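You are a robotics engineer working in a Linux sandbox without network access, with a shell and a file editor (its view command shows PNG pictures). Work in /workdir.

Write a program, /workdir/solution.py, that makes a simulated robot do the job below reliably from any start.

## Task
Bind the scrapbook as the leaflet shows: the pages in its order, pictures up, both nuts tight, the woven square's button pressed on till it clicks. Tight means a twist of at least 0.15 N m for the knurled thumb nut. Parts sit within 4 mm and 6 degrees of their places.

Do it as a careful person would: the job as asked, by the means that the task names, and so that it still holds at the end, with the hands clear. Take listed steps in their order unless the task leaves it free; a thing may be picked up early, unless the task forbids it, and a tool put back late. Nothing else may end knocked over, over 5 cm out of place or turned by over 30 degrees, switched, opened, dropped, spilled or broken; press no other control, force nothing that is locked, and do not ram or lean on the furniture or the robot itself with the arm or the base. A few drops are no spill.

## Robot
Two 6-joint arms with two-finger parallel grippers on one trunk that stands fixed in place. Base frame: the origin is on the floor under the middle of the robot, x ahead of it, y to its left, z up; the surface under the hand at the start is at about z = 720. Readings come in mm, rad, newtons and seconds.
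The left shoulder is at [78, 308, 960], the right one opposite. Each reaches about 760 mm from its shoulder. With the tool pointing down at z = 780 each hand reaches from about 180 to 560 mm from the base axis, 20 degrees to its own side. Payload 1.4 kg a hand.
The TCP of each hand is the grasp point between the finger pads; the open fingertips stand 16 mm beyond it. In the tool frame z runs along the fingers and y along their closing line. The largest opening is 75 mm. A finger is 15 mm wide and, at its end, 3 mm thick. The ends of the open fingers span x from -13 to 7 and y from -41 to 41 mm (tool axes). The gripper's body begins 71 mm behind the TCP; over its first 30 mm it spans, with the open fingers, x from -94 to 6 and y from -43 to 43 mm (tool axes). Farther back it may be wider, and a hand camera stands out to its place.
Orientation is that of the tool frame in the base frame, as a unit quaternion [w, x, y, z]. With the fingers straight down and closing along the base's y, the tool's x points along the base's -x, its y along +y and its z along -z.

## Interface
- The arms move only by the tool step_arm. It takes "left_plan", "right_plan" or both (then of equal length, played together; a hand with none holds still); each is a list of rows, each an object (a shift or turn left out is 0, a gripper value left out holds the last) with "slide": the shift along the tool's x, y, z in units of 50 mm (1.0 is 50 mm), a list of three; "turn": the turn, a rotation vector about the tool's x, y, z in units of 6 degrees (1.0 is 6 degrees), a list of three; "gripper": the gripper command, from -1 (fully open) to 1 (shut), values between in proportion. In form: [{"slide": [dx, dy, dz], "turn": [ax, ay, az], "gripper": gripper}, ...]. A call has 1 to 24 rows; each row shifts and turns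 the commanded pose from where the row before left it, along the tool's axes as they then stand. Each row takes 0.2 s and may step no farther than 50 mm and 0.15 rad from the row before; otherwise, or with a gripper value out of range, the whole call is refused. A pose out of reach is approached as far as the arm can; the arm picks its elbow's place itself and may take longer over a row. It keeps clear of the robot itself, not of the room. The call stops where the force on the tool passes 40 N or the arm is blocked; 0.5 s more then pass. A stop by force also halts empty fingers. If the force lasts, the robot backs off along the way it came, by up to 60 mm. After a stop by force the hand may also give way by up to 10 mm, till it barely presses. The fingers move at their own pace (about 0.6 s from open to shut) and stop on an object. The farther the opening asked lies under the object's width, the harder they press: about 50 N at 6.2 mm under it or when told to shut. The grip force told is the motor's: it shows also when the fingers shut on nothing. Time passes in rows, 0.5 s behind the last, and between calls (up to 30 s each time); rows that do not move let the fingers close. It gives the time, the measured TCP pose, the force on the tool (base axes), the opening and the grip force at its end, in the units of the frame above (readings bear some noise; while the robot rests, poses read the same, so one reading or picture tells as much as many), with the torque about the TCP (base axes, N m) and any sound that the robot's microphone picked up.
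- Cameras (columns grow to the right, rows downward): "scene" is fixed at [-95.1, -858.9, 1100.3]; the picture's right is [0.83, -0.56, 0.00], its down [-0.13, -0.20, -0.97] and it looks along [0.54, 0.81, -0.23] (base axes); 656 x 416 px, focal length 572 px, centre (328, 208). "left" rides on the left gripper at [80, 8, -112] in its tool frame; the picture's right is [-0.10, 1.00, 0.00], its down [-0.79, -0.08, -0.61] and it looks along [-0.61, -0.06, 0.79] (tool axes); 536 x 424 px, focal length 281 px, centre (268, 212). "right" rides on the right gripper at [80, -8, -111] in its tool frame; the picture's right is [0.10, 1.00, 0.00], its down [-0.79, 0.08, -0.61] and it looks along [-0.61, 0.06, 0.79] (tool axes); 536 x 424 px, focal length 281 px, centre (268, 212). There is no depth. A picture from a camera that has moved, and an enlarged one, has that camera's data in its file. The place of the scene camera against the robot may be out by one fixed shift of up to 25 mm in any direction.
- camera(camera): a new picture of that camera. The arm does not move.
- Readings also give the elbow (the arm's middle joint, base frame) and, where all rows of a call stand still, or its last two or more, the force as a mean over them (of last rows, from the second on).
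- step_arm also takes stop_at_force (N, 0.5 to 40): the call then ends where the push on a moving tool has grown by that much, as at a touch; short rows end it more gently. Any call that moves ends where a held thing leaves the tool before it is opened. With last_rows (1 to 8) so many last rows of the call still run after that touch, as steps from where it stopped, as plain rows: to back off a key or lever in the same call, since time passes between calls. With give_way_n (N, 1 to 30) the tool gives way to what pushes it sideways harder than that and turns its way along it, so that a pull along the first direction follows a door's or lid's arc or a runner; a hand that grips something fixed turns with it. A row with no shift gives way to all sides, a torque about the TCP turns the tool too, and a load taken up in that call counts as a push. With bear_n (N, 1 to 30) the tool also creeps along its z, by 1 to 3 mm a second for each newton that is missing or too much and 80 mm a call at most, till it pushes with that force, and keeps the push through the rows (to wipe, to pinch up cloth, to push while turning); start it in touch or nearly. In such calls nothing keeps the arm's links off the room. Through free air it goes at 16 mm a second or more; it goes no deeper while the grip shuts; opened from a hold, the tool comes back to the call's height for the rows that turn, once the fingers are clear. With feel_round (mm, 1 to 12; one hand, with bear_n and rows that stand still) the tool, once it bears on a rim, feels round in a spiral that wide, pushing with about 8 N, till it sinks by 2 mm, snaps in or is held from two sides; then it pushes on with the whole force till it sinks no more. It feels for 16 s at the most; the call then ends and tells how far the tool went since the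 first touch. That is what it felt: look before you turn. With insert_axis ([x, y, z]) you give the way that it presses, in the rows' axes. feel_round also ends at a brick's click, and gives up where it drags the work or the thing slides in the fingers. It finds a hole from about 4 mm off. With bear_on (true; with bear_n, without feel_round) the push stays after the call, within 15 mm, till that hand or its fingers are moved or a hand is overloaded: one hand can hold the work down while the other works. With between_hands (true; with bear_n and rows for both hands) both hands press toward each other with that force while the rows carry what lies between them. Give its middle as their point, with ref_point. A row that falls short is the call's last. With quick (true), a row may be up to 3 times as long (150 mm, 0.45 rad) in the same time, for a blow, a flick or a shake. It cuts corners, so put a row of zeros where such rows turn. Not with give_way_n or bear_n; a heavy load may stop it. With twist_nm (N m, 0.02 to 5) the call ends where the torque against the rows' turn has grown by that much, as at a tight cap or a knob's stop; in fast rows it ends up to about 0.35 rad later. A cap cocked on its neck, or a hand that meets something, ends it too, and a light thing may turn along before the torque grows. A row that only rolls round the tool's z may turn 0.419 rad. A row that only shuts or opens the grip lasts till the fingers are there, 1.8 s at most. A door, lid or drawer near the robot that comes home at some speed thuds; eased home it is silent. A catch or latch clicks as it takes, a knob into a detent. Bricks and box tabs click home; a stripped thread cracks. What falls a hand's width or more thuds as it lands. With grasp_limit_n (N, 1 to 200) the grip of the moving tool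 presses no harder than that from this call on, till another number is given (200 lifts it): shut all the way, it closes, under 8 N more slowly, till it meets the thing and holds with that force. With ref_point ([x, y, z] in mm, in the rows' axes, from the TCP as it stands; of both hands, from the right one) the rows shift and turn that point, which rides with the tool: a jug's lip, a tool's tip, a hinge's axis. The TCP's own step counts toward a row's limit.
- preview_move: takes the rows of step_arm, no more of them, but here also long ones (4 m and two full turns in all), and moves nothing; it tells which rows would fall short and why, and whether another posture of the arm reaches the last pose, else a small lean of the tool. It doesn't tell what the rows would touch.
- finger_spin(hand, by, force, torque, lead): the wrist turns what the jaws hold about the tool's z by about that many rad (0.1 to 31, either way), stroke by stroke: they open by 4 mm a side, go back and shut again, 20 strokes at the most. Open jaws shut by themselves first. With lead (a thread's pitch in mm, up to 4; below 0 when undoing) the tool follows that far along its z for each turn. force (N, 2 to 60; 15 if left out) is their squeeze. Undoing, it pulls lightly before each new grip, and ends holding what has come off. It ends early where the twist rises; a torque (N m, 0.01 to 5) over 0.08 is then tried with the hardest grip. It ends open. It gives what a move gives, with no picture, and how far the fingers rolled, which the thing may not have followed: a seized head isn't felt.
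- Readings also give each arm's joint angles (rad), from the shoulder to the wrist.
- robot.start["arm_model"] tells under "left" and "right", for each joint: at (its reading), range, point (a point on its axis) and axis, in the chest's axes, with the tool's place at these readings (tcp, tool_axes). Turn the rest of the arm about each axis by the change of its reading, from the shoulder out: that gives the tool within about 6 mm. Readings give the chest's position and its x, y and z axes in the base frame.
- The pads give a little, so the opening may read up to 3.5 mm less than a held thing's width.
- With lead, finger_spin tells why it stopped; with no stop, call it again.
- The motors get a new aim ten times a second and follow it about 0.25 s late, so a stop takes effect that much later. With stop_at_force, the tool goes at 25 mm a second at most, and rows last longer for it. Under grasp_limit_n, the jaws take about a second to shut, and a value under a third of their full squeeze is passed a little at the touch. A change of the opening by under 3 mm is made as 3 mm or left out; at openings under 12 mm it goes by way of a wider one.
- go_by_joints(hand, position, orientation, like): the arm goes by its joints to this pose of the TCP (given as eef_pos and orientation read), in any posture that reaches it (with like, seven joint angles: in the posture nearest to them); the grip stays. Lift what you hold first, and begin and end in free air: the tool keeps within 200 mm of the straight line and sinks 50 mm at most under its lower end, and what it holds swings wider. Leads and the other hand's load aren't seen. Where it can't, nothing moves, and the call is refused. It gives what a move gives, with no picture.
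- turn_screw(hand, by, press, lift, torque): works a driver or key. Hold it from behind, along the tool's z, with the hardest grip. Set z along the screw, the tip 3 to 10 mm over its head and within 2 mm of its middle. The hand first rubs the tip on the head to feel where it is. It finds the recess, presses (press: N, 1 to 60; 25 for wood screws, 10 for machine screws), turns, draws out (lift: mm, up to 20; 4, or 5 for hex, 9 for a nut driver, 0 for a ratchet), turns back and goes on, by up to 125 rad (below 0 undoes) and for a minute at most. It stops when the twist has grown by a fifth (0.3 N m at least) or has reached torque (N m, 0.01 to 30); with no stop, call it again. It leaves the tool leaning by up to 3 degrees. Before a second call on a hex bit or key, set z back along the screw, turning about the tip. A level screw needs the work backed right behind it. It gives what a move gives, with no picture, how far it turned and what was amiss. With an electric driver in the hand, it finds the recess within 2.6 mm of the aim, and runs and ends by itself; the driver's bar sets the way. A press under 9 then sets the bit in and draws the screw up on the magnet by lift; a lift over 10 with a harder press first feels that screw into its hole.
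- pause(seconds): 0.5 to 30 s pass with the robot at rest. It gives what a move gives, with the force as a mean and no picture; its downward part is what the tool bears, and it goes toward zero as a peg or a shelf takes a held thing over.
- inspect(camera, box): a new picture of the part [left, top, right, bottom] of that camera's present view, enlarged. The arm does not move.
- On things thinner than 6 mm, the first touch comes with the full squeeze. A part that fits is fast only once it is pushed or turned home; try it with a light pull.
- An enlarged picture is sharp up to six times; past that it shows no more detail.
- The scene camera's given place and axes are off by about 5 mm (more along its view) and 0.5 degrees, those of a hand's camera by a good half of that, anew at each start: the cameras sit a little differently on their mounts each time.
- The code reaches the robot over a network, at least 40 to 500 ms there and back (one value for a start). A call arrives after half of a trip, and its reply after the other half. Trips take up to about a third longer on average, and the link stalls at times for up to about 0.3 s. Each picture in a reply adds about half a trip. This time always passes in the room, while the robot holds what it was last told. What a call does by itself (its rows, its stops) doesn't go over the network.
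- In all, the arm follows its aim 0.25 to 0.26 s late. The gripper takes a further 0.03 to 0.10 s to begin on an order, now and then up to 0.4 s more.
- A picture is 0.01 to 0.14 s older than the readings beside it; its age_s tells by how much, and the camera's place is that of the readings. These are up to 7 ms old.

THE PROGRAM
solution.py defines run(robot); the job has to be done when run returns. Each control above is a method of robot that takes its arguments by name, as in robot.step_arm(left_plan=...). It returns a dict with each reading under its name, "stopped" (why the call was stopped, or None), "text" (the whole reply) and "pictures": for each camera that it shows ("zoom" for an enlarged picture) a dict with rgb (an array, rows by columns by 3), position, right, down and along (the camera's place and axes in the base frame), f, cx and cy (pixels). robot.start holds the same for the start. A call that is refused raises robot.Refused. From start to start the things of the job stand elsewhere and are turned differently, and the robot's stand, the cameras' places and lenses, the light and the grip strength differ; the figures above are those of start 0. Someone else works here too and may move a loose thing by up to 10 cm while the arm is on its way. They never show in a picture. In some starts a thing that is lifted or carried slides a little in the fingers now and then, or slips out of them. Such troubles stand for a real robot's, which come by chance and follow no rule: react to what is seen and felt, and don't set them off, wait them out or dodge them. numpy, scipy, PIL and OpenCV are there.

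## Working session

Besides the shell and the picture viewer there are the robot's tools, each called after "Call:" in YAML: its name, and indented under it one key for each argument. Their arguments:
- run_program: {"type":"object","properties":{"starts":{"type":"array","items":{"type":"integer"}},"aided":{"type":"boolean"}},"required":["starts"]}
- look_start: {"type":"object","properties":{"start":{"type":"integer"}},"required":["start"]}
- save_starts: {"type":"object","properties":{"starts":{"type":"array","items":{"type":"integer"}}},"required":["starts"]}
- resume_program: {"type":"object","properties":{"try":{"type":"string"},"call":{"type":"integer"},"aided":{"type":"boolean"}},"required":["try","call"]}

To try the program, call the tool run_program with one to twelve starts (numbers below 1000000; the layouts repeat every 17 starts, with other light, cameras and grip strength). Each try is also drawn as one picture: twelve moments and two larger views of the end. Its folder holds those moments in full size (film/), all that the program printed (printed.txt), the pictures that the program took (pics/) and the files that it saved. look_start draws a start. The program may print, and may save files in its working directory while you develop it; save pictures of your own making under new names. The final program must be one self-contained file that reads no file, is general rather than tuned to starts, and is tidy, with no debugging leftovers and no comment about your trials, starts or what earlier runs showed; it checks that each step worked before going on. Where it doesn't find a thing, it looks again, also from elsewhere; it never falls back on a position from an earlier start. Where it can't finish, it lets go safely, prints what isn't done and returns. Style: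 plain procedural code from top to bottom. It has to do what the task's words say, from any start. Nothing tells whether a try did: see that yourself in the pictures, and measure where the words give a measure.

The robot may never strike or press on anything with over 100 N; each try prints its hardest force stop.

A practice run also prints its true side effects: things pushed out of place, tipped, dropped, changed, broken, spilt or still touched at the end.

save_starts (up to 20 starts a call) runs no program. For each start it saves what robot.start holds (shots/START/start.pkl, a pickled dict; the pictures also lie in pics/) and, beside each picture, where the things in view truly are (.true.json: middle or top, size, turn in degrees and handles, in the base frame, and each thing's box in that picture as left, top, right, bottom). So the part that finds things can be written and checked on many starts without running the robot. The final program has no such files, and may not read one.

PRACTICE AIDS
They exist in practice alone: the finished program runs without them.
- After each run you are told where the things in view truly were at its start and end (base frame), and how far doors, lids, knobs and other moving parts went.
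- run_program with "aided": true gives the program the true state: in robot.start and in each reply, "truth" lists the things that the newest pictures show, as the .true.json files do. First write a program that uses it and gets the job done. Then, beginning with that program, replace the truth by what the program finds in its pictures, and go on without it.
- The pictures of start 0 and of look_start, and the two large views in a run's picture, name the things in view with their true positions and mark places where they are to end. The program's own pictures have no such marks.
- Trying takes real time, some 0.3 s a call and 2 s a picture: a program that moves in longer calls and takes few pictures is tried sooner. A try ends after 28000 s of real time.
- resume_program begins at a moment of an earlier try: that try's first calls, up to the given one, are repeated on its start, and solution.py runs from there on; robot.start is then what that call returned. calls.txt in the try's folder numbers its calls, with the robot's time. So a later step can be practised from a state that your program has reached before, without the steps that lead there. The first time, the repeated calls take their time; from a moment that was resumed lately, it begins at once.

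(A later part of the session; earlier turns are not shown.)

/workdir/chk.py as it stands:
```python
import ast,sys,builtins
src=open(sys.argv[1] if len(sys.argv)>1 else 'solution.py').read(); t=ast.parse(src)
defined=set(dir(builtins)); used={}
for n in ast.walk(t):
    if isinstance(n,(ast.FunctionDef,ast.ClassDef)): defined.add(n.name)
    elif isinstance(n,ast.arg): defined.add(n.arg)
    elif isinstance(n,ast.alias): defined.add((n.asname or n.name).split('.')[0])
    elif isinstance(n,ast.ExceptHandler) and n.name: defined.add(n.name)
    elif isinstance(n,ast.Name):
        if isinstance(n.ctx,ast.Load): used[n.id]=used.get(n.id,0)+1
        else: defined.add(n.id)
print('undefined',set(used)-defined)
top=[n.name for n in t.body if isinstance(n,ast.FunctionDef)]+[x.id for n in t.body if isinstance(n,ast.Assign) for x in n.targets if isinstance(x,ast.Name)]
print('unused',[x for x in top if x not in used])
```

Call:
run_program:
  starts: [159,163,164,167,168,171,174,175,178,186]

```text
start 159: the program ran to its end; ended at 2352 s after 1245 calls; force stops 0; side effects: none; picture: runs/055_start159/film.png
truly, at the start (base frame, mm): red scrapbook page middle [566.0, -258.0, 797.0], turned 180.0 degrees; spine spacer middle [535.0, 270.0, 735.0], turned -91.0 degrees; orange scrapbook page middle [398.0, -258.0, 797.0], turned 180.0 degrees; spine spacer middle [535.0, 226.0, 735.0], turned -90.0 degrees; yellow scrapbook page middle [482.0, -258.0, 797.0], turned 180.0 degrees; spine spacer middle [535.0, 182.0, 735.0], turned -89.0 degrees; green scrapbook page middle [524.0, -258.0, 797.0], turned -180.0 degrees; spine spacer middle [535.0, 138.0, 735.0], turned -91.0 degrees; purple scrapbook page middle [440.0, -258.0, 797.0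], turned -180.0 degrees; spine spacer middle [535.0, 94.0, 735.0], turned -90.0 degrees; scrapbook front cover middle [605.0, -258.0, 792.0], turned 180.0 degrees; woven square middle [420.0, 247.0, 737.0], turned -86.0 degrees; wooden button middle [614.0, 121.0, 725.0], turned 107.0 degrees; knurled thumb nut middle [375.0, 227.0, 726.0], turned 171.0 degrees; knurled thumb nut middle [392.0, -112.0, 726.0], turned 2.0 degrees; yellow bead middle [380.0, -463.0, 727.0], turned 0.0 degrees
truly, at the end (base frame, mm): red scrapbook page middle [496.0, -43.0, 742.0], turned -91.0 degrees; orange scrapbook page middle [496.0, -43.0, 747.0], turned -90.0 degrees; yellow scrapbook page middle [495.0, -42.0, 752.0], turned -91.0 degrees; green scrapbook page middle [494.0, -42.0, 757.0], turned -91.0 degrees; purple scrapbook page middle [496.0, -43.0, 762.0], turned -90.0 degrees; scrapbook front cover middle [496.0, -33.0, 771.0], turned -90.0 degrees; woven square middle [496.0, -47.0, 769.0], turned -90.0 degrees; wooden button middle [496.0, -47.0, 776.0], turned 117.0 degrees; knurled thumb nut middle [523.0, 19.0, 773.0], turned 101.0 degrees; knurled thumb nut middle [467.0, 19.0, 773.0], turned 3.0 degrees; yellow bead middle [380.0, -463.0, 727.0], turned 0.0 degrees; yellow bead middle [380.0, -513.0, 727.0], turned 0.0 degrees; rose calyx middle [455.0, -405.0, 725.0], turned -90.0 degrees; yellow bead middle [380.0, -563.0, 727.0], turned 0.0 degrees; large petal cup middle [455.0, -493.0, 733.0], turned -90.0 degrees; short stem middle [540.0, -398.0, 771.0], turned -90.0 degrees
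Nut 1 is tight: 0.27 N m.
Nut 2 is tight: 0.30 N m.
The scrapbook is bound.

start 163: the program ran to its end; ended at 2155 s after 1124 calls; force stops 0; side effects: none; picture: runs/055_start163/film.png
truly, at the start (base frame, mm): red scrapbook page middle [516.0, -308.0, 797.0], turned 180.0 degrees; spine spacer middle [485.0, 220.0, 735.0], turned -91.0 degrees; orange scrapbook page middle [348.0, -308.0, 797.0], turned 180.0 degrees; spine spacer middle [485.0, 176.0, 735.0], turned -90.0 degrees; yellow scrapbook page middle [432.0, -308.0, 797.0], turned 180.0 degrees; spine spacer middle [485.0, 132.0, 735.0], turned -89.0 degrees; green scrapbook page middle [474.0, -308.0, 797.0], turned -180.0 degrees; spine spacer middle [485.0, 88.0, 735.0], turned -91.0 degrees; purple scrapbook page middle [390.0, -308.0, 797.0], turned -180.0 degrees; spine spacer middle [485.0, 44.0, 735.0], turned -90.0 degrees; scrapbook front cover middle [555.0, -308.0, 792.0], turned 180.0 degrees; woven square middle [378.0, 195.0, 737.0], turned -87.0 degrees; wooden button middle [530.0, -9.0, 725.0], turned 140.0 degrees; knurled thumb nut middle [647.0, 225.0, 726.0], turned -25.0 degrees; knurled thumb nut middle [380.0, -203.0, 726.0], turned 127.0 degrees; yellow bead middle [330.0, -563.0, 727.0], turned 0.0 degrees
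truly, at the end (base frame, mm): red scrapbook page middle [446.0, -93.0, 742.0], turned -90.0 degrees; orange scrapbook page middle [447.0, -92.0, 747.0], turned -89.0 degrees; yellow scrapbook page middle [444.0, -92.0, 752.0], turned -92.0 degrees; green scrapbook page middle [446.0, -93.0, 757.0], turned -91.0 degrees; purple scrapbook page middle [446.0, -91.0, 762.0], turned -90.0 degrees; scrapbook front cover middle [447.0, -83.0, 771.0], turned -89.0 degrees; woven square middle [448.0, -97.0, 769.0], turned -88.0 degrees; wooden button middle [448.0, -97.0, 776.0], turned 109.0 degrees; knurled thumb nut middle [473.0, -31.0, 773.0], turned -36.0 degrees; knurled thumb nut middle [417.0, -31.0, 773.0], turned 93.0 degrees; yellow bead middle [330.0, -513.0, 727.0], turned 0.0 degrees; rose calyx middle [405.0, -455.0, 725.0], turned -90.0 degrees; short stem middle [490.0, -448.0, 771.0], turned -90.0 degrees; yellow bead middle [330.0, -563.0, 727.0], turned 0.0 degrees; short stem middle [490.0, -498.0, 770.0], turned -90.0 degrees; large petal cup middle [405.0, -543.0, 733.0], turned -90.0 degrees
Nut 1 is tight: 0.28 N m.
Nut 2 is tight: 0.27 N m.
The scrapbook is bound.

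start 164: the program ran to its end; ended at 1951 s after 1159 calls; force stops 0; side effects: none; picture: runs/055_start164/film.png
truly, at the start (base frame, mm): red scrapbook page middle [566.0, -258.0, 797.0], turned 180.0 degrees; spine spacer middle [535.0, 270.0, 735.0], turned -91.0 degrees; orange scrapbook page middle [398.0, -258.0, 797.0], turned 180.0 degrees; spine spacer middle [535.0, 226.0, 735.0], turned -90.0 degrees; yellow scrapbook page middle [482.0, -258.0, 797.0], turned 180.0 degrees; spine spacer middle [535.0, 182.0, 735.0], turned -89.0 degrees; green scrapbook page middle [524.0, -258.0, 797.0], turned -180.0 degrees; spine spacer middle [535.0, 138.0, 735.0], turned -91.0 degrees; purple scrapbook page middle [440.0, -258.0, 797.0], turned -180.0 degrees; spine spacer middle [535.0, 94.0, 735.0], turned -90.0 degrees; scrapbook front cover middle [605.0, -258.0, 792.0], turned 180.0 degrees; woven square middle [420.0, 247.0, 737.0], turned -86.0 degrees; wooden button middle [345.0, 73.0, 725.0], turned -176.0 degrees; knurled thumb nut middle [411.0, 201.0, 726.0], turned -180.0 degrees; knurled thumb nut middle [580.0, -126.0, 726.0], turned 167.0 degrees; yellow bead middle [380.0, -463.0, 727.0], turned 0.0 degrees
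truly, at the end (base frame, mm): red scrapbook page middle [496.0, -43.0, 742.0], turned -90.0 degrees; orange scrapbook page middle [497.0, -42.0, 747.0], turned -89.0 degrees; yellow scrapbook page middle [496.0, -43.0, 752.0], turned -90.0 degrees; spine spacer middle [495.0, 18.0, 748.0], turned -90.0 degrees; green scrapbook page middle [495.0, -43.0, 757.0], turned -90.0 degrees; purple scrapbook page middle [496.0, -42.0, 762.0], turned -90.0 degrees; spine spacer middle [495.0, 18.0, 753.0], turned -90.0 degrees; scrapbook front cover middle [496.0, -33.0, 771.0], turned -91.0 degrees; woven square middle [495.0, -48.0, 769.0], turned -90.0 degrees; wooden button middle [495.0, -47.0, 776.0], turned 154.0 degrees; knurled thumb nut middle [523.0, 19.0, 773.0], turned -179.0 degrees; knurled thumb nut middle [467.0, 19.0, 773.0], turned 117.0 degrees; yellow bead middle [380.0, -463.0, 727.0], turned 0.0 degrees; yellow bead middle [380.0, -513.0, 727.0], turned 0.0 degrees; yellow bead middle [380.0, -563.0, 727.0], turned 0.0 degrees; rose calyx middle [455.0, -405.0, 725.0], turned -90.0 degrees
Nut 1 is tight: 0.28 N m.
Nut 2 is tight: 0.27 N m.
The scrapbook is bound.

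start 167: the program ran to its end; ended at 2238 s after 1273 calls; force stops 0; side effects: none; picture: runs/055_start167/film.png
truly, at the start (base frame, mm): red scrapbook page middle [516.0, -308.0, 797.0], turned 180.0 degrees; spine spacer middle [485.0, 220.0, 735.0], turned -91.0 degrees; orange scrapbook page middle [348.0, -308.0, 797.0], turned 180.0 degrees; spine spacer middle [485.0, 176.0, 735.0], turned -90.0 degrees; yellow scrapbook page middle [432.0, -308.0, 797.0], turned 180.0 degrees; spine spacer middle [485.0, 132.0, 735.0], turned -89.0 degrees; green scrapbook page middle [474.0, -308.0, 797.0], turned -180.0 degrees; spine spacer middle [485.0, 88.0, 735.0], turned -91.0 degrees; purple scrapbook page middle [390.0, -308.0, 797.0], turned -180.0 degrees; spine spacer middle [485.0, 44.0, 735.0], turned -90.0 degrees; scrapbook front cover middle [555.0, -308.0, 792.0], turned 180.0 degrees; woven square middle [370.0, 197.0, 737.0], turned -86.0 degrees; wooden button middle [601.0, 152.0, 725.0], turned 43.0 degrees; knurled thumb nut middle [694.0, 161.0, 726.0], turned 74.0 degrees; knurled thumb nut middle [326.0, 269.0, 726.0], turned 77.0 degrees; yellow bead middle [330.0, -513.0, 727.0], turned 0.0 degrees
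truly, at the end (base frame, mm): red scrapbook page middle [445.0, -91.0, 742.0], turned -90.0 degrees; orange scrapbook page middle [446.0, -91.0, 747.0], turned -90.0 degrees; yellow scrapbook page middle [445.0, -92.0, 752.0], turned -90.0 degrees; green scrapbook page middle [444.0, -91.0, 757.0], turned -91.0 degrees; purple scrapbook page middle [446.0, -91.0, 762.0], turned -90.0 degrees; scrapbook front cover middle [444.0, -82.0, 771.0], turned -90.0 degrees; woven square middle [444.0, -97.0, 769.0], turned -90.0 degrees; wooden button middle [444.0, -96.0, 776.0], turned 83.0 degrees; knurled thumb nut middle [473.0, -30.0, 773.0], turned 47.0 degrees; knurled thumb nut middle [417.0, -30.0, 773.0], turned 81.0 degrees; yellow bead middle [330.0, -513.0, 727.0], turned 0.0 degrees; rose calyx middle [405.0, -455.0, 725.0], turned -90.0 degrees; short stem middle [490.0, -448.0, 770.0], turned -90.0 degrees; short stem middle [490.0, -498.0, 770.0], turned -90.0 degrees; yellow bead middle [330.0, -563.0, 727.0], turned 0.0 degrees; large petal cup middle [405.0, -543.0, 733.0], turned -90.0 degrees
Nut 1 is tight: 0.28 N m.
Nut 2 is tight: 0.27 N m.
The scrapbook is bound.

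start 168: the program ran to its end; ended at 2518 s after 1196 calls; force stops 0; side effects: none; picture: runs/055_start168/film.png
truly, at the start (base frame, mm): red scrapbook page middle [566.0, -208.0, 797.0], turned 180.0 degrees; spine spacer middle [535.0, 320.0, 735.0], turned -91.0 degrees; orange scrapbook page middle [398.0, -208.0, 797.0], turned 180.0 degrees; spine spacer middle [535.0, 276.0, 735.0], turned -90.0 degrees; yellow scrapbook page middle [482.0, -208.0, 797.0], turned 180.0 degrees; spine spacer middle [535.0, 232.0, 735.0], turned -89.0 degrees; green scrapbook page middle [524.0, -208.0, 797.0], turned -180.0 degrees; spine spacer middle [535.0, 188.0, 735.0], turned -91.0 degrees; purple scrapbook page middle [440.0, -208.0, 797.0], turned -180.0 degrees; spine spacer middle [535.0, 144.0, 735.0], turned -90.0 degrees; scrapbook front cover middle [605.0, -208.0, 792.0], turned 180.0 degrees; woven square middle [420.0, 297.0, 737.0], turned -86.0 degrees; wooden button middle [600.0, -63.0, 725.0], turned 32.0 degrees; knurled thumb nut middle [485.0, 135.0, 726.0], turned 63.0 degrees; knurled thumb nut middle [550.0, -80.0, 726.0], turned -177.0 degrees; yellow bead middle [380.0, -463.0, 727.0], turned 0.0 degrees
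truly, at the end (base frame, mm): red scrapbook page middle [496.0, 9.0, 742.0], turned -90.0 degrees; orange scrapbook page middle [494.0, 9.0, 747.0], turned -90.0 degrees; yellow scrapbook page middle [496.0, 8.0, 752.0], turned -91.0 degrees; spine spacer middle [495.0, 69.0, 748.0], turned -92.0 degrees; green scrapbook page middle [494.0, 9.0, 757.0], turned -91.0 degrees; spine spacer middle [496.0, 69.0, 757.0], turned -91.0 degrees; purple scrapbook page middle [495.0, 8.0, 762.0], turned -91.0 degrees; spine spacer middle [495.0, 69.0, 752.0], turned -90.0 degrees; scrapbook front cover middle [497.0, 17.0, 771.0], turned -89.0 degrees; woven square middle [497.0, 4.0, 769.0], turned -89.0 degrees; wooden button middle [498.0, 3.0, 776.0], turned 14.0 degrees; knurled thumb nut middle [467.0, 70.0, 773.0], turned -9.0 degrees; knurled thumb nut middle [523.0, 69.0, 773.0], turned 55.0 degrees; yellow bead middle [380.0, -413.0, 727.0], turned 0.0 degrees; yellow bead middle [380.0, -463.0, 727.0], turned 0.0 degrees; yellow bead middle [380.0, -513.0, 727.0], turned 0.0 degrees
Nut 1 is tight: 0.27 N m.
Nut 2 is tight: 0.28 N m.
The scrapbook is bound.

start 171: the program ran to its end; ended at 2018 s after 1115 calls; force stops 0; side effects: none; picture: runs/055_start171/film.png
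truly, at the start (base frame, mm): red scrapbook page middle [416.0, -308.0, 797.0], turned 180.0 degrees; spine spacer middle [385.0, 220.0, 735.0], turned -91.0 degrees; orange scrapbook page middle [248.0, -308.0, 797.0], turned 180.0 degrees; spine spacer middle [385.0, 176.0, 735.0], turned -90.0 degrees; yellow scrapbook page middle [332.0, -308.0, 797.0], turned 180.0 degrees; spine spacer middle [385.0, 132.0, 735.0], turned -89.0 degrees; green scrapbook page middle [374.0, -308.0, 797.0], turned -180.0 degrees; spine spacer middle [378.0, 81.0, 735.0], turned -92.0 degrees; purple scrapbook page middle [290.0, -308.0, 797.0], turned -180.0 degrees; spine spacer middle [385.0, 44.0, 735.0], turned -90.0 degrees; scrapbook front cover middle [455.0, -308.0, 792.0], turned 180.0 degrees; woven square middle [270.0, 197.0, 737.0], turned -86.0 degrees; wooden button middle [465.0, 230.0, 725.0], turned -165.0 degrees; knurled thumb nut middle [259.0, 16.0, 726.0], turned -52.0 degrees; knurled thumb nut middle [558.0, 247.0, 726.0], turned 136.0 degrees; scrapbook back cover middle [345.0, -83.0, 756.0], turned -90.0 degrees
truly, at the end (base frame, mm): red scrapbook page middle [345.0, -92.0, 742.0], turned -91.0 degrees; orange scrapbook page middle [346.0, -92.0, 747.0], turned -90.0 degrees; yellow scrapbook page middle [345.0, -92.0, 752.0], turned -91.0 degrees; green scrapbook page middle [345.0, -92.0, 757.0], turned -91.0 degrees; purple scrapbook page middle [346.0, -93.0, 762.0], turned -90.0 degrees; scrapbook front cover middle [345.0, -83.0, 771.0], turned -91.0 degrees; woven square middle [345.0, -97.0, 769.0], turned -91.0 degrees; wooden button middle [345.0, -97.0, 776.0], turned -173.0 degrees; knurled thumb nut middle [317.0, -30.0, 773.0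], turned -48.0 degrees; knurled thumb nut middle [373.0, -31.0, 773.0], turned 21.0 degrees; short stem middle [390.0, -448.0, 771.0], turned -90.0 degrees; short stem middle [390.0, -498.0, 770.0], turned -90.0 degrees; rose calyx middle [305.0, -455.0, 725.0], turned -90.0 degrees; yellow bead middle [230.0, -513.0, 727.0], turned 0.0 degrees; short stem middle [390.0, -548.0, 770.0], turned -90.0 degrees; large petal cup middle [305.0, -543.0, 733.0], turned -90.0 degrees
Nut 1 is tight: 0.28 N m.
Nut 2 is tight: 0.30 N m.
The scrapbook is bound.

start 174: the program ran to its end; ended at 1995 s after 1105 calls; force stops 0; side effects: none; picture: runs/055_start174/film.png
truly, at the start (base frame, mm): red scrapbook page middle [516.0, -308.0, 797.0], turned 180.0 degrees; spine spacer middle [485.0, 220.0, 735.0], turned -91.0 degrees; orange scrapbook page middle [348.0, -308.0, 797.0], turned 180.0 degrees; spine spacer middle [485.0, 176.0, 735.0], turned -90.0 degrees; yellow scrapbook page middle [432.0, -308.0, 797.0], turned 180.0 degrees; spine spacer middle [485.0, 132.0, 735.0], turned -89.0 degrees; green scrapbook page middle [474.0, -308.0, 797.0], turned -180.0 degrees; spine spacer middle [485.0, 88.0, 735.0], turned -91.0 degrees; purple scrapbook page middle [390.0, -308.0, 797.0], turned -180.0 degrees; spine spacer middle [485.0, 44.0, 735.0], turned -90.0 degrees; scrapbook front cover middle [555.0, -308.0, 792.0], turned 180.0 degrees; woven square middle [374.0, 195.0, 737.0], turned -78.0 degrees; wooden button middle [352.0, 118.0, 725.0], turned -148.0 degrees; knurled thumb nut middle [291.0, 234.0, 726.0], turned 166.0 degrees; knurled thumb nut middle [351.0, -10.0, 726.0], turned -17.0 degrees; yellow bead middle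 [330.0, -563.0, 727.0], turned 0.0 degrees
truly, at the end (base frame, mm): red scrapbook page middle [446.0, -92.0, 742.0], turned -90.0 degrees; orange scrapbook page middle [446.0, -91.0, 747.0], turned -90.0 degrees; spine spacer middle [445.0, -31.0, 743.0], turned -90.0 degrees; yellow scrapbook page middle [445.0, -91.0, 752.0], turned -90.0 degrees; green scrapbook page middle [445.0, -92.0, 757.0], turned -90.0 degrees; purple scrapbook page middle [446.0, -93.0, 762.0], turned -90.0 degrees; scrapbook front cover middle [445.0, -83.0, 771.0], turned -89.0 degrees; woven square middle [446.0, -97.0, 769.0], turned -89.0 degrees; wooden button middle [446.0, -97.0, 776.0], turned 163.0 degrees; knurled thumb nut middle [473.0, -31.0, 773.0], turned 171.0 degrees; knurled thumb nut middle [417.0, -31.0, 773.0], turned -109.0 degrees; yellow bead middle [330.0, -513.0, 727.0], turned 0.0 degrees; rose calyx middle [405.0, -455.0, 725.0], turned -90.0 degrees; short stem middle [490.0, -448.0, 771.0], turned -90.0 degrees; yellow bead middle [330.0, -563.0, 727.0], turned 0.0 degrees; short stem middle [490.0, -498.0, 770.0], turned -90.0 degrees
Nut 1 is tight: 0.27 N m.
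Nut 2 is tight: 0.31 N m.
The scrapbook is bound.

start 175: the program ran to its end; ended at 1865 s after 1103 calls; force stops 0; side effects: none; picture: runs/055_start175/film.png
truly, at the start (base frame, mm): red scrapbook page middle [516.0, -158.0, 797.0], turned 180.0 degrees; spine spacer middle [485.0, 370.0, 735.0], turned -91.0 degrees; orange scrapbook page middle [348.0, -158.0, 797.0], turned 180.0 degrees; spine spacer middle [485.0, 326.0, 735.0], turned -90.0 degrees; yellow scrapbook page middle [432.0, -158.0, 797.0], turned 180.0 degrees; spine spacer middle [485.0, 282.0, 735.0], turned -89.0 degrees; green scrapbook page middle [474.0, -158.0, 797.0], turned -180.0 degrees; spine spacer middle [485.0, 238.0, 735.0], turned -91.0 degrees; purple scrapbook page middle [390.0, -158.0, 797.0], turned -180.0 degrees; spine spacer middle [485.0, 194.0, 735.0], turned -90.0 degrees; scrapbook front cover middle [555.0, -158.0, 792.0], turned 180.0 degrees; woven square middle [365.0, 346.0, 737.0], turned -83.0 degrees; wooden button middle [374.0, 256.0, 725.0], turned 109.0 degrees; knurled thumb nut middle [550.0, 20.0, 726.0], turned 8.0 degrees; knurled thumb nut middle [364.0, 67.0, 726.0], turned 7.0 degrees; long stem middle [490.0, -448.0, 791.0], turned -90.0 degrees
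truly, at the end (base frame, mm): red scrapbook page middle [446.0, 59.0, 742.0], turned -90.0 degrees; orange scrapbook page middle [445.0, 58.0, 747.0], turned -90.0 degrees; yellow scrapbook page middle [446.0, 58.0, 752.0], turned -90.0 degrees; spine spacer middle [446.0, 119.0, 748.0], turned -90.0 degrees; green scrapbook page middle [445.0, 58.0, 757.0], turned -90.0 degrees; spine spacer middle [445.0, 118.0, 757.0], turned -90.0 degrees; purple scrapbook page middle [444.0, 58.0, 762.0], turned -91.0 degrees; scrapbook front cover middle [444.0, 67.0, 771.0], turned -91.0 degrees; woven square middle [443.0, 53.0, 769.0], turned -91.0 degrees; wooden button middle [444.0, 53.0, 776.0], turned 108.0 degrees; knurled thumb nut middle [417.0, 120.0, 773.0], turned -7.0 degrees; knurled thumb nut middle [473.0, 119.0, 773.0], turned 80.0 degrees; yellow bead middle [330.0, -413.0, 727.0], turned 0.0 degrees; yellow bead middle [330.0, -363.0, 727.0], turned 0.0 degrees; yellow bead middle [330.0, -463.0, 727.0], turned 0.0 degrees; large petal cup middle [405.0, -393.0, 733.0], turned -90.0 degrees
Nut 1 is tight: 0.28 N m.
Nut 2 is tight: 0.29 N m.
The scrapbook is bound.

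start 178: the program ran to its end; ended at 2106 s after 1153 calls; force stops 0; side effects: none; picture: runs/055_start178/film.png
truly, at the start (base frame, mm): red scrapbook page middle [516.0, -308.0, 797.0], turned 180.0 degrees; spine spacer middle [485.0, 220.0, 735.0], turned -91.0 degrees; orange scrapbook page middle [348.0, -308.0, 797.0], turned 180.0 degrees; spine spacer middle [485.0, 176.0, 735.0], turned -90.0 degrees; yellow scrapbook page middle [432.0, -308.0, 797.0], turned 180.0 degrees; spine spacer middle [485.0, 132.0, 735.0], turned -89.0 degrees; green scrapbook page middle [474.0, -308.0, 797.0], turned -180.0 degrees; spine spacer middle [485.0, 88.0, 735.0], turned -91.0 degrees; purple scrapbook page middle [390.0, -308.0, 797.0], turned -180.0 degrees; spine spacer middle [485.0, 44.0, 735.0], turned -90.0 degrees; scrapbook front cover middle [555.0, -308.0, 792.0], turned 180.0 degrees; woven square middle [370.0, 197.0, 737.0], turned -86.0 degrees; wooden button middle [299.0, 124.0, 725.0], turned -170.0 degrees; knurled thumb nut middle [463.0, 259.0, 726.0], turned 29.0 degrees; knurled thumb nut middle [307.0, -38.0, 726.0], turned -162.0 degrees; scrapbook back cover middle [445.0, -83.0, 756.0], turned -90.0 degrees
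truly, at the end (base frame, mm): red scrapbook page middle [444.0, -92.0, 742.0], turned -91.0 degrees; orange scrapbook page middle [445.0, -92.0, 747.0], turned -90.0 degrees; spine spacer middle [444.0, -31.0, 748.0], turned -90.0 degrees; yellow scrapbook page middle [445.0, -92.0, 752.0], turned -90.0 degrees; spine spacer middle [445.0, -31.0, 743.0], turned -90.0 degrees; green scrapbook page middle [446.0, -92.0, 757.0], turned -89.0 degrees; spine spacer middle [445.0, -31.0, 757.0], turned -88.0 degrees; purple scrapbook page middle [447.0, -92.0, 762.0], turned -88.0 degrees; spine spacer middle [445.0, -31.0, 753.0], turned -90.0 degrees; scrapbook front cover middle [445.0, -83.0, 771.0], turned -90.0 degrees; woven square middle [445.0, -97.0, 769.0], turned -90.0 degrees; wooden button middle [445.0, -97.0, 776.0], turned 71.0 degrees; knurled thumb nut middle [473.0, -30.0, 773.0], turned -121.0 degrees; knurled thumb nut middle [417.0, -30.0, 773.0], turned 104.0 degrees; yellow bead middle [330.0, -513.0, 727.0], turned 0.0 degrees; rose calyx middle [405.0, -455.0, 725.0], turned -90.0 degrees
Nut 1 is tight: 0.29 N m.
Nut 2 is tight: 0.28 N m.
The scrapbook is bound.

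start 186: the program ran to its end; ended at 2139 s after 1252 calls; force stops 0; side effects: none; picture: runs/055_start186/film.png
truly, at the start (base frame, mm): red scrapbook page middle [566.0, -308.0, 797.0], turned 180.0 degrees; spine spacer middle [535.0, 220.0, 735.0], turned -91.0 degrees; orange scrapbook page middle [398.0, -308.0, 797.0], turned 180.0 degrees; spine spacer middle [535.0, 176.0, 735.0], turned -90.0 degrees; yellow scrapbook page middle [482.0, -308.0, 797.0], turned 180.0 degrees; spine spacer middle [535.0, 132.0, 735.0], turned -89.0 degrees; green scrapbook page middle [524.0, -308.0, 797.0], turned -180.0 degrees; spine spacer middle [535.0, 88.0, 735.0], turned -91.0 degrees; purple scrapbook page middle [440.0, -308.0, 797.0], turned -180.0 degrees; spine spacer middle [535.0, 44.0, 735.0], turned -90.0 degrees; scrapbook front cover middle [605.0, -308.0, 792.0], turned 180.0 degrees; woven square middle [421.0, 204.0, 737.0], turned -85.0 degrees; wooden button middle [374.0, 70.0, 725.0], turned -138.0 degrees; knurled thumb nut middle [384.0, -134.0, 726.0], turned -119.0 degrees; knurled thumb nut middle [572.0, -48.0, 726.0], turned 68.0 degrees; scrapbook back cover middle [495.0, -83.0, 756.0], turned -90.0 degrees
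truly, at the end (base frame, mm): red scrapbook page middle [497.0, -92.0, 742.0], turned -89.0 degrees; orange scrapbook page middle [495.0, -92.0, 747.0], turned -90.0 degrees; spine spacer middle [494.0, -31.0, 743.0], turned -90.0 degrees; yellow scrapbook page middle [495.0, -92.0, 752.0], turned -90.0 degrees; spine spacer middle [495.0, -31.0, 748.0], turned -90.0 degrees; green scrapbook page middle [495.0, -91.0, 757.0], turned -90.0 degrees; spine spacer middle [495.0, -32.0, 757.0], turned -90.0 degrees; purple scrapbook page middle [497.0, -92.0, 762.0], turned -89.0 degrees; spine spacer middle [495.0, -31.0, 752.0], turned -90.0 degrees; scrapbook front cover middle [496.0, -82.0, 771.0], turned -90.0 degrees; woven square middle [495.0, -97.0, 769.0], turned -90.0 degrees; wooden button middle [496.0, -96.0, 776.0], turned -148.0 degrees; knurled thumb nut middle [467.0, -30.0, 773.0], turned -166.0 degrees; knurled thumb nut middle [523.0, -31.0, 773.0], turned 39.0 degrees; yellow bead middle [380.0, -513.0, 727.0], turned 0.0 degrees; yellow bead middle [380.0, -563.0, 727.0], turned 0.0 degrees
Nut 1 is tight: 0.27 N m.
Nut 2 is tight: 0.30 N m.
The scrapbook is bound.
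```

```bash
cd /workdir && cmp solution.py final_055.py && cmp solution.py runs/055_start186/solution.py && echo same && python3 chk.py; grep -c "slipped\|refused\|Not done" runs/055_*/printed.txt; grep -n -i "open(\|pickle\|truth\|start [0-9]\|trial\|debug" solution.py; grep -n "def button_sits" -A32 solution.py; python3 - <<'EOF'
import cv2,glob,numpy as np
ims=[]
for d in sorted(glob.glob('/workdir/runs/055_start*')):
    F=sorted(glob.glob(d+'/pics/*zoom.png'),key=lambda f:int(f.split('/')[-1].split('_')[0]))
    ims.append(cv2.putText(cv2.resize(cv2.imread(F[-2]),(400,316)),d[-3:],(5,24),0,.8,(0,0,255),2))
cv2.imwrite('/tmp/m.png',np.vstack([np.hstack(ims[i:i+5]) for i in (0,5)]))
EOF
```

```text
same
undefined set()
unused []
runs/055_start159/printed.txt:0
runs/055_start163/printed.txt:0
runs/055_start164/printed.txt:0
runs/055_start167/printed.txt:0
runs/055_start168/printed.txt:0
runs/055_start171/printed.txt:0
runs/055_start174/printed.txt:0
runs/055_start175/printed.txt:0
runs/055_start178/printed.txt:0
runs/055_start186/printed.txt:0
1728:def button_sits(hand, kind):
1729-    return "snap" in world.sounds and lies_on_peg(hand, kind, 3) and lies_on_peg(hand, "square", 0)
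1730-
1731-
1732-# ---------------------------------------------------------------- parts that lie somewhere
1733-
1734-def pinches(spot, below, yaws):
1735-    return [(tilt, spot @ turn(z=yaw) @ pinch(tilt, below)) for tilt, yaw in product(TILTS, yaws)]
1736-
1737-
1738-# the ways to grip a part from above, its size between the fingers, and their force
1739-GRIPS = {**dict.fromkeys(PAGES, (pinches(shift(0, -40, 2), 2.5, (-90, 90)), 66, 200)),
1740-         "spacer": (pinches(np.eye(4), 2.5, (0, 180)), 16, 20),
1741-         "cover": (pinches(PEG, -1.5, (0, -90, 90, 180)), 8, 200),
1742-         "square": (pinches(np.eye(4), 2.5, (0, -90, 90)), 54, 6),
1743-         "nut": (ROUND_GRIPS.items(), 25, 200), "button": (ROUND_GRIPS.items(), 24, 200)}
1744-SYMMETRY = {"spacer": 180, "square": 90}  # the turn after which a part looks the same
1745-UPTURNED = {"nut": [SHAPES["nut"][0], *SHAPES["nut"][2:4], disc(None, -6, 15, 15, count=40),
1746-                    disc(None, 14, 15, 12, count=24)],
1747-            "button": [*SHAPES["button"], disc(None, -12, 9.1, 9.1, contrast=0.12)]}  # with hub or socket on top
1748-
1749-
1750-def middle_of(kind):
1751-    """The middle of a part's upper face, in its own frame."""
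1752-    rim = points_of(SHAPES[kind])
1753-    return (rim.min(0) + rim.max(0)) / 2
1754-
1755-
1756-def best_match(kind, pose, picture):
1757-    """Shifts and tips a pose at random, by ever less, toward where the picture shows the part best."""
1758-    dice, pivot, poses = np.random.default_rng(0), shift(*middle_of(kind)), pose[None]
1759-    for size in np.geomspace(1, 0.12, 9):
1760-        steps = size * dice.normal(size=(1500, 6)) * [5, 5, 9, 0.13, 0.13, 0.1]
```

View /tmp/m.png

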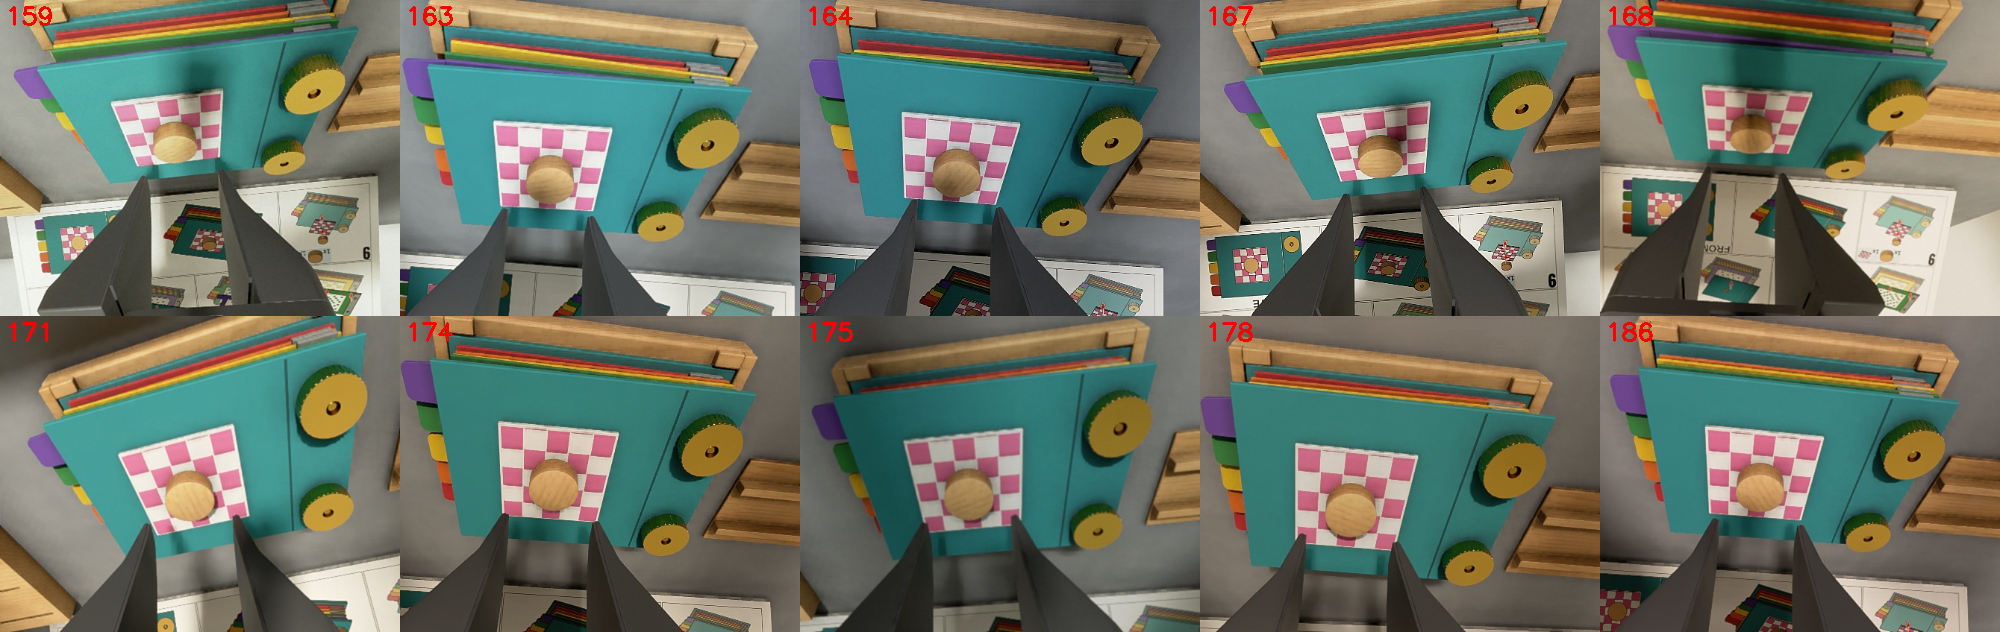

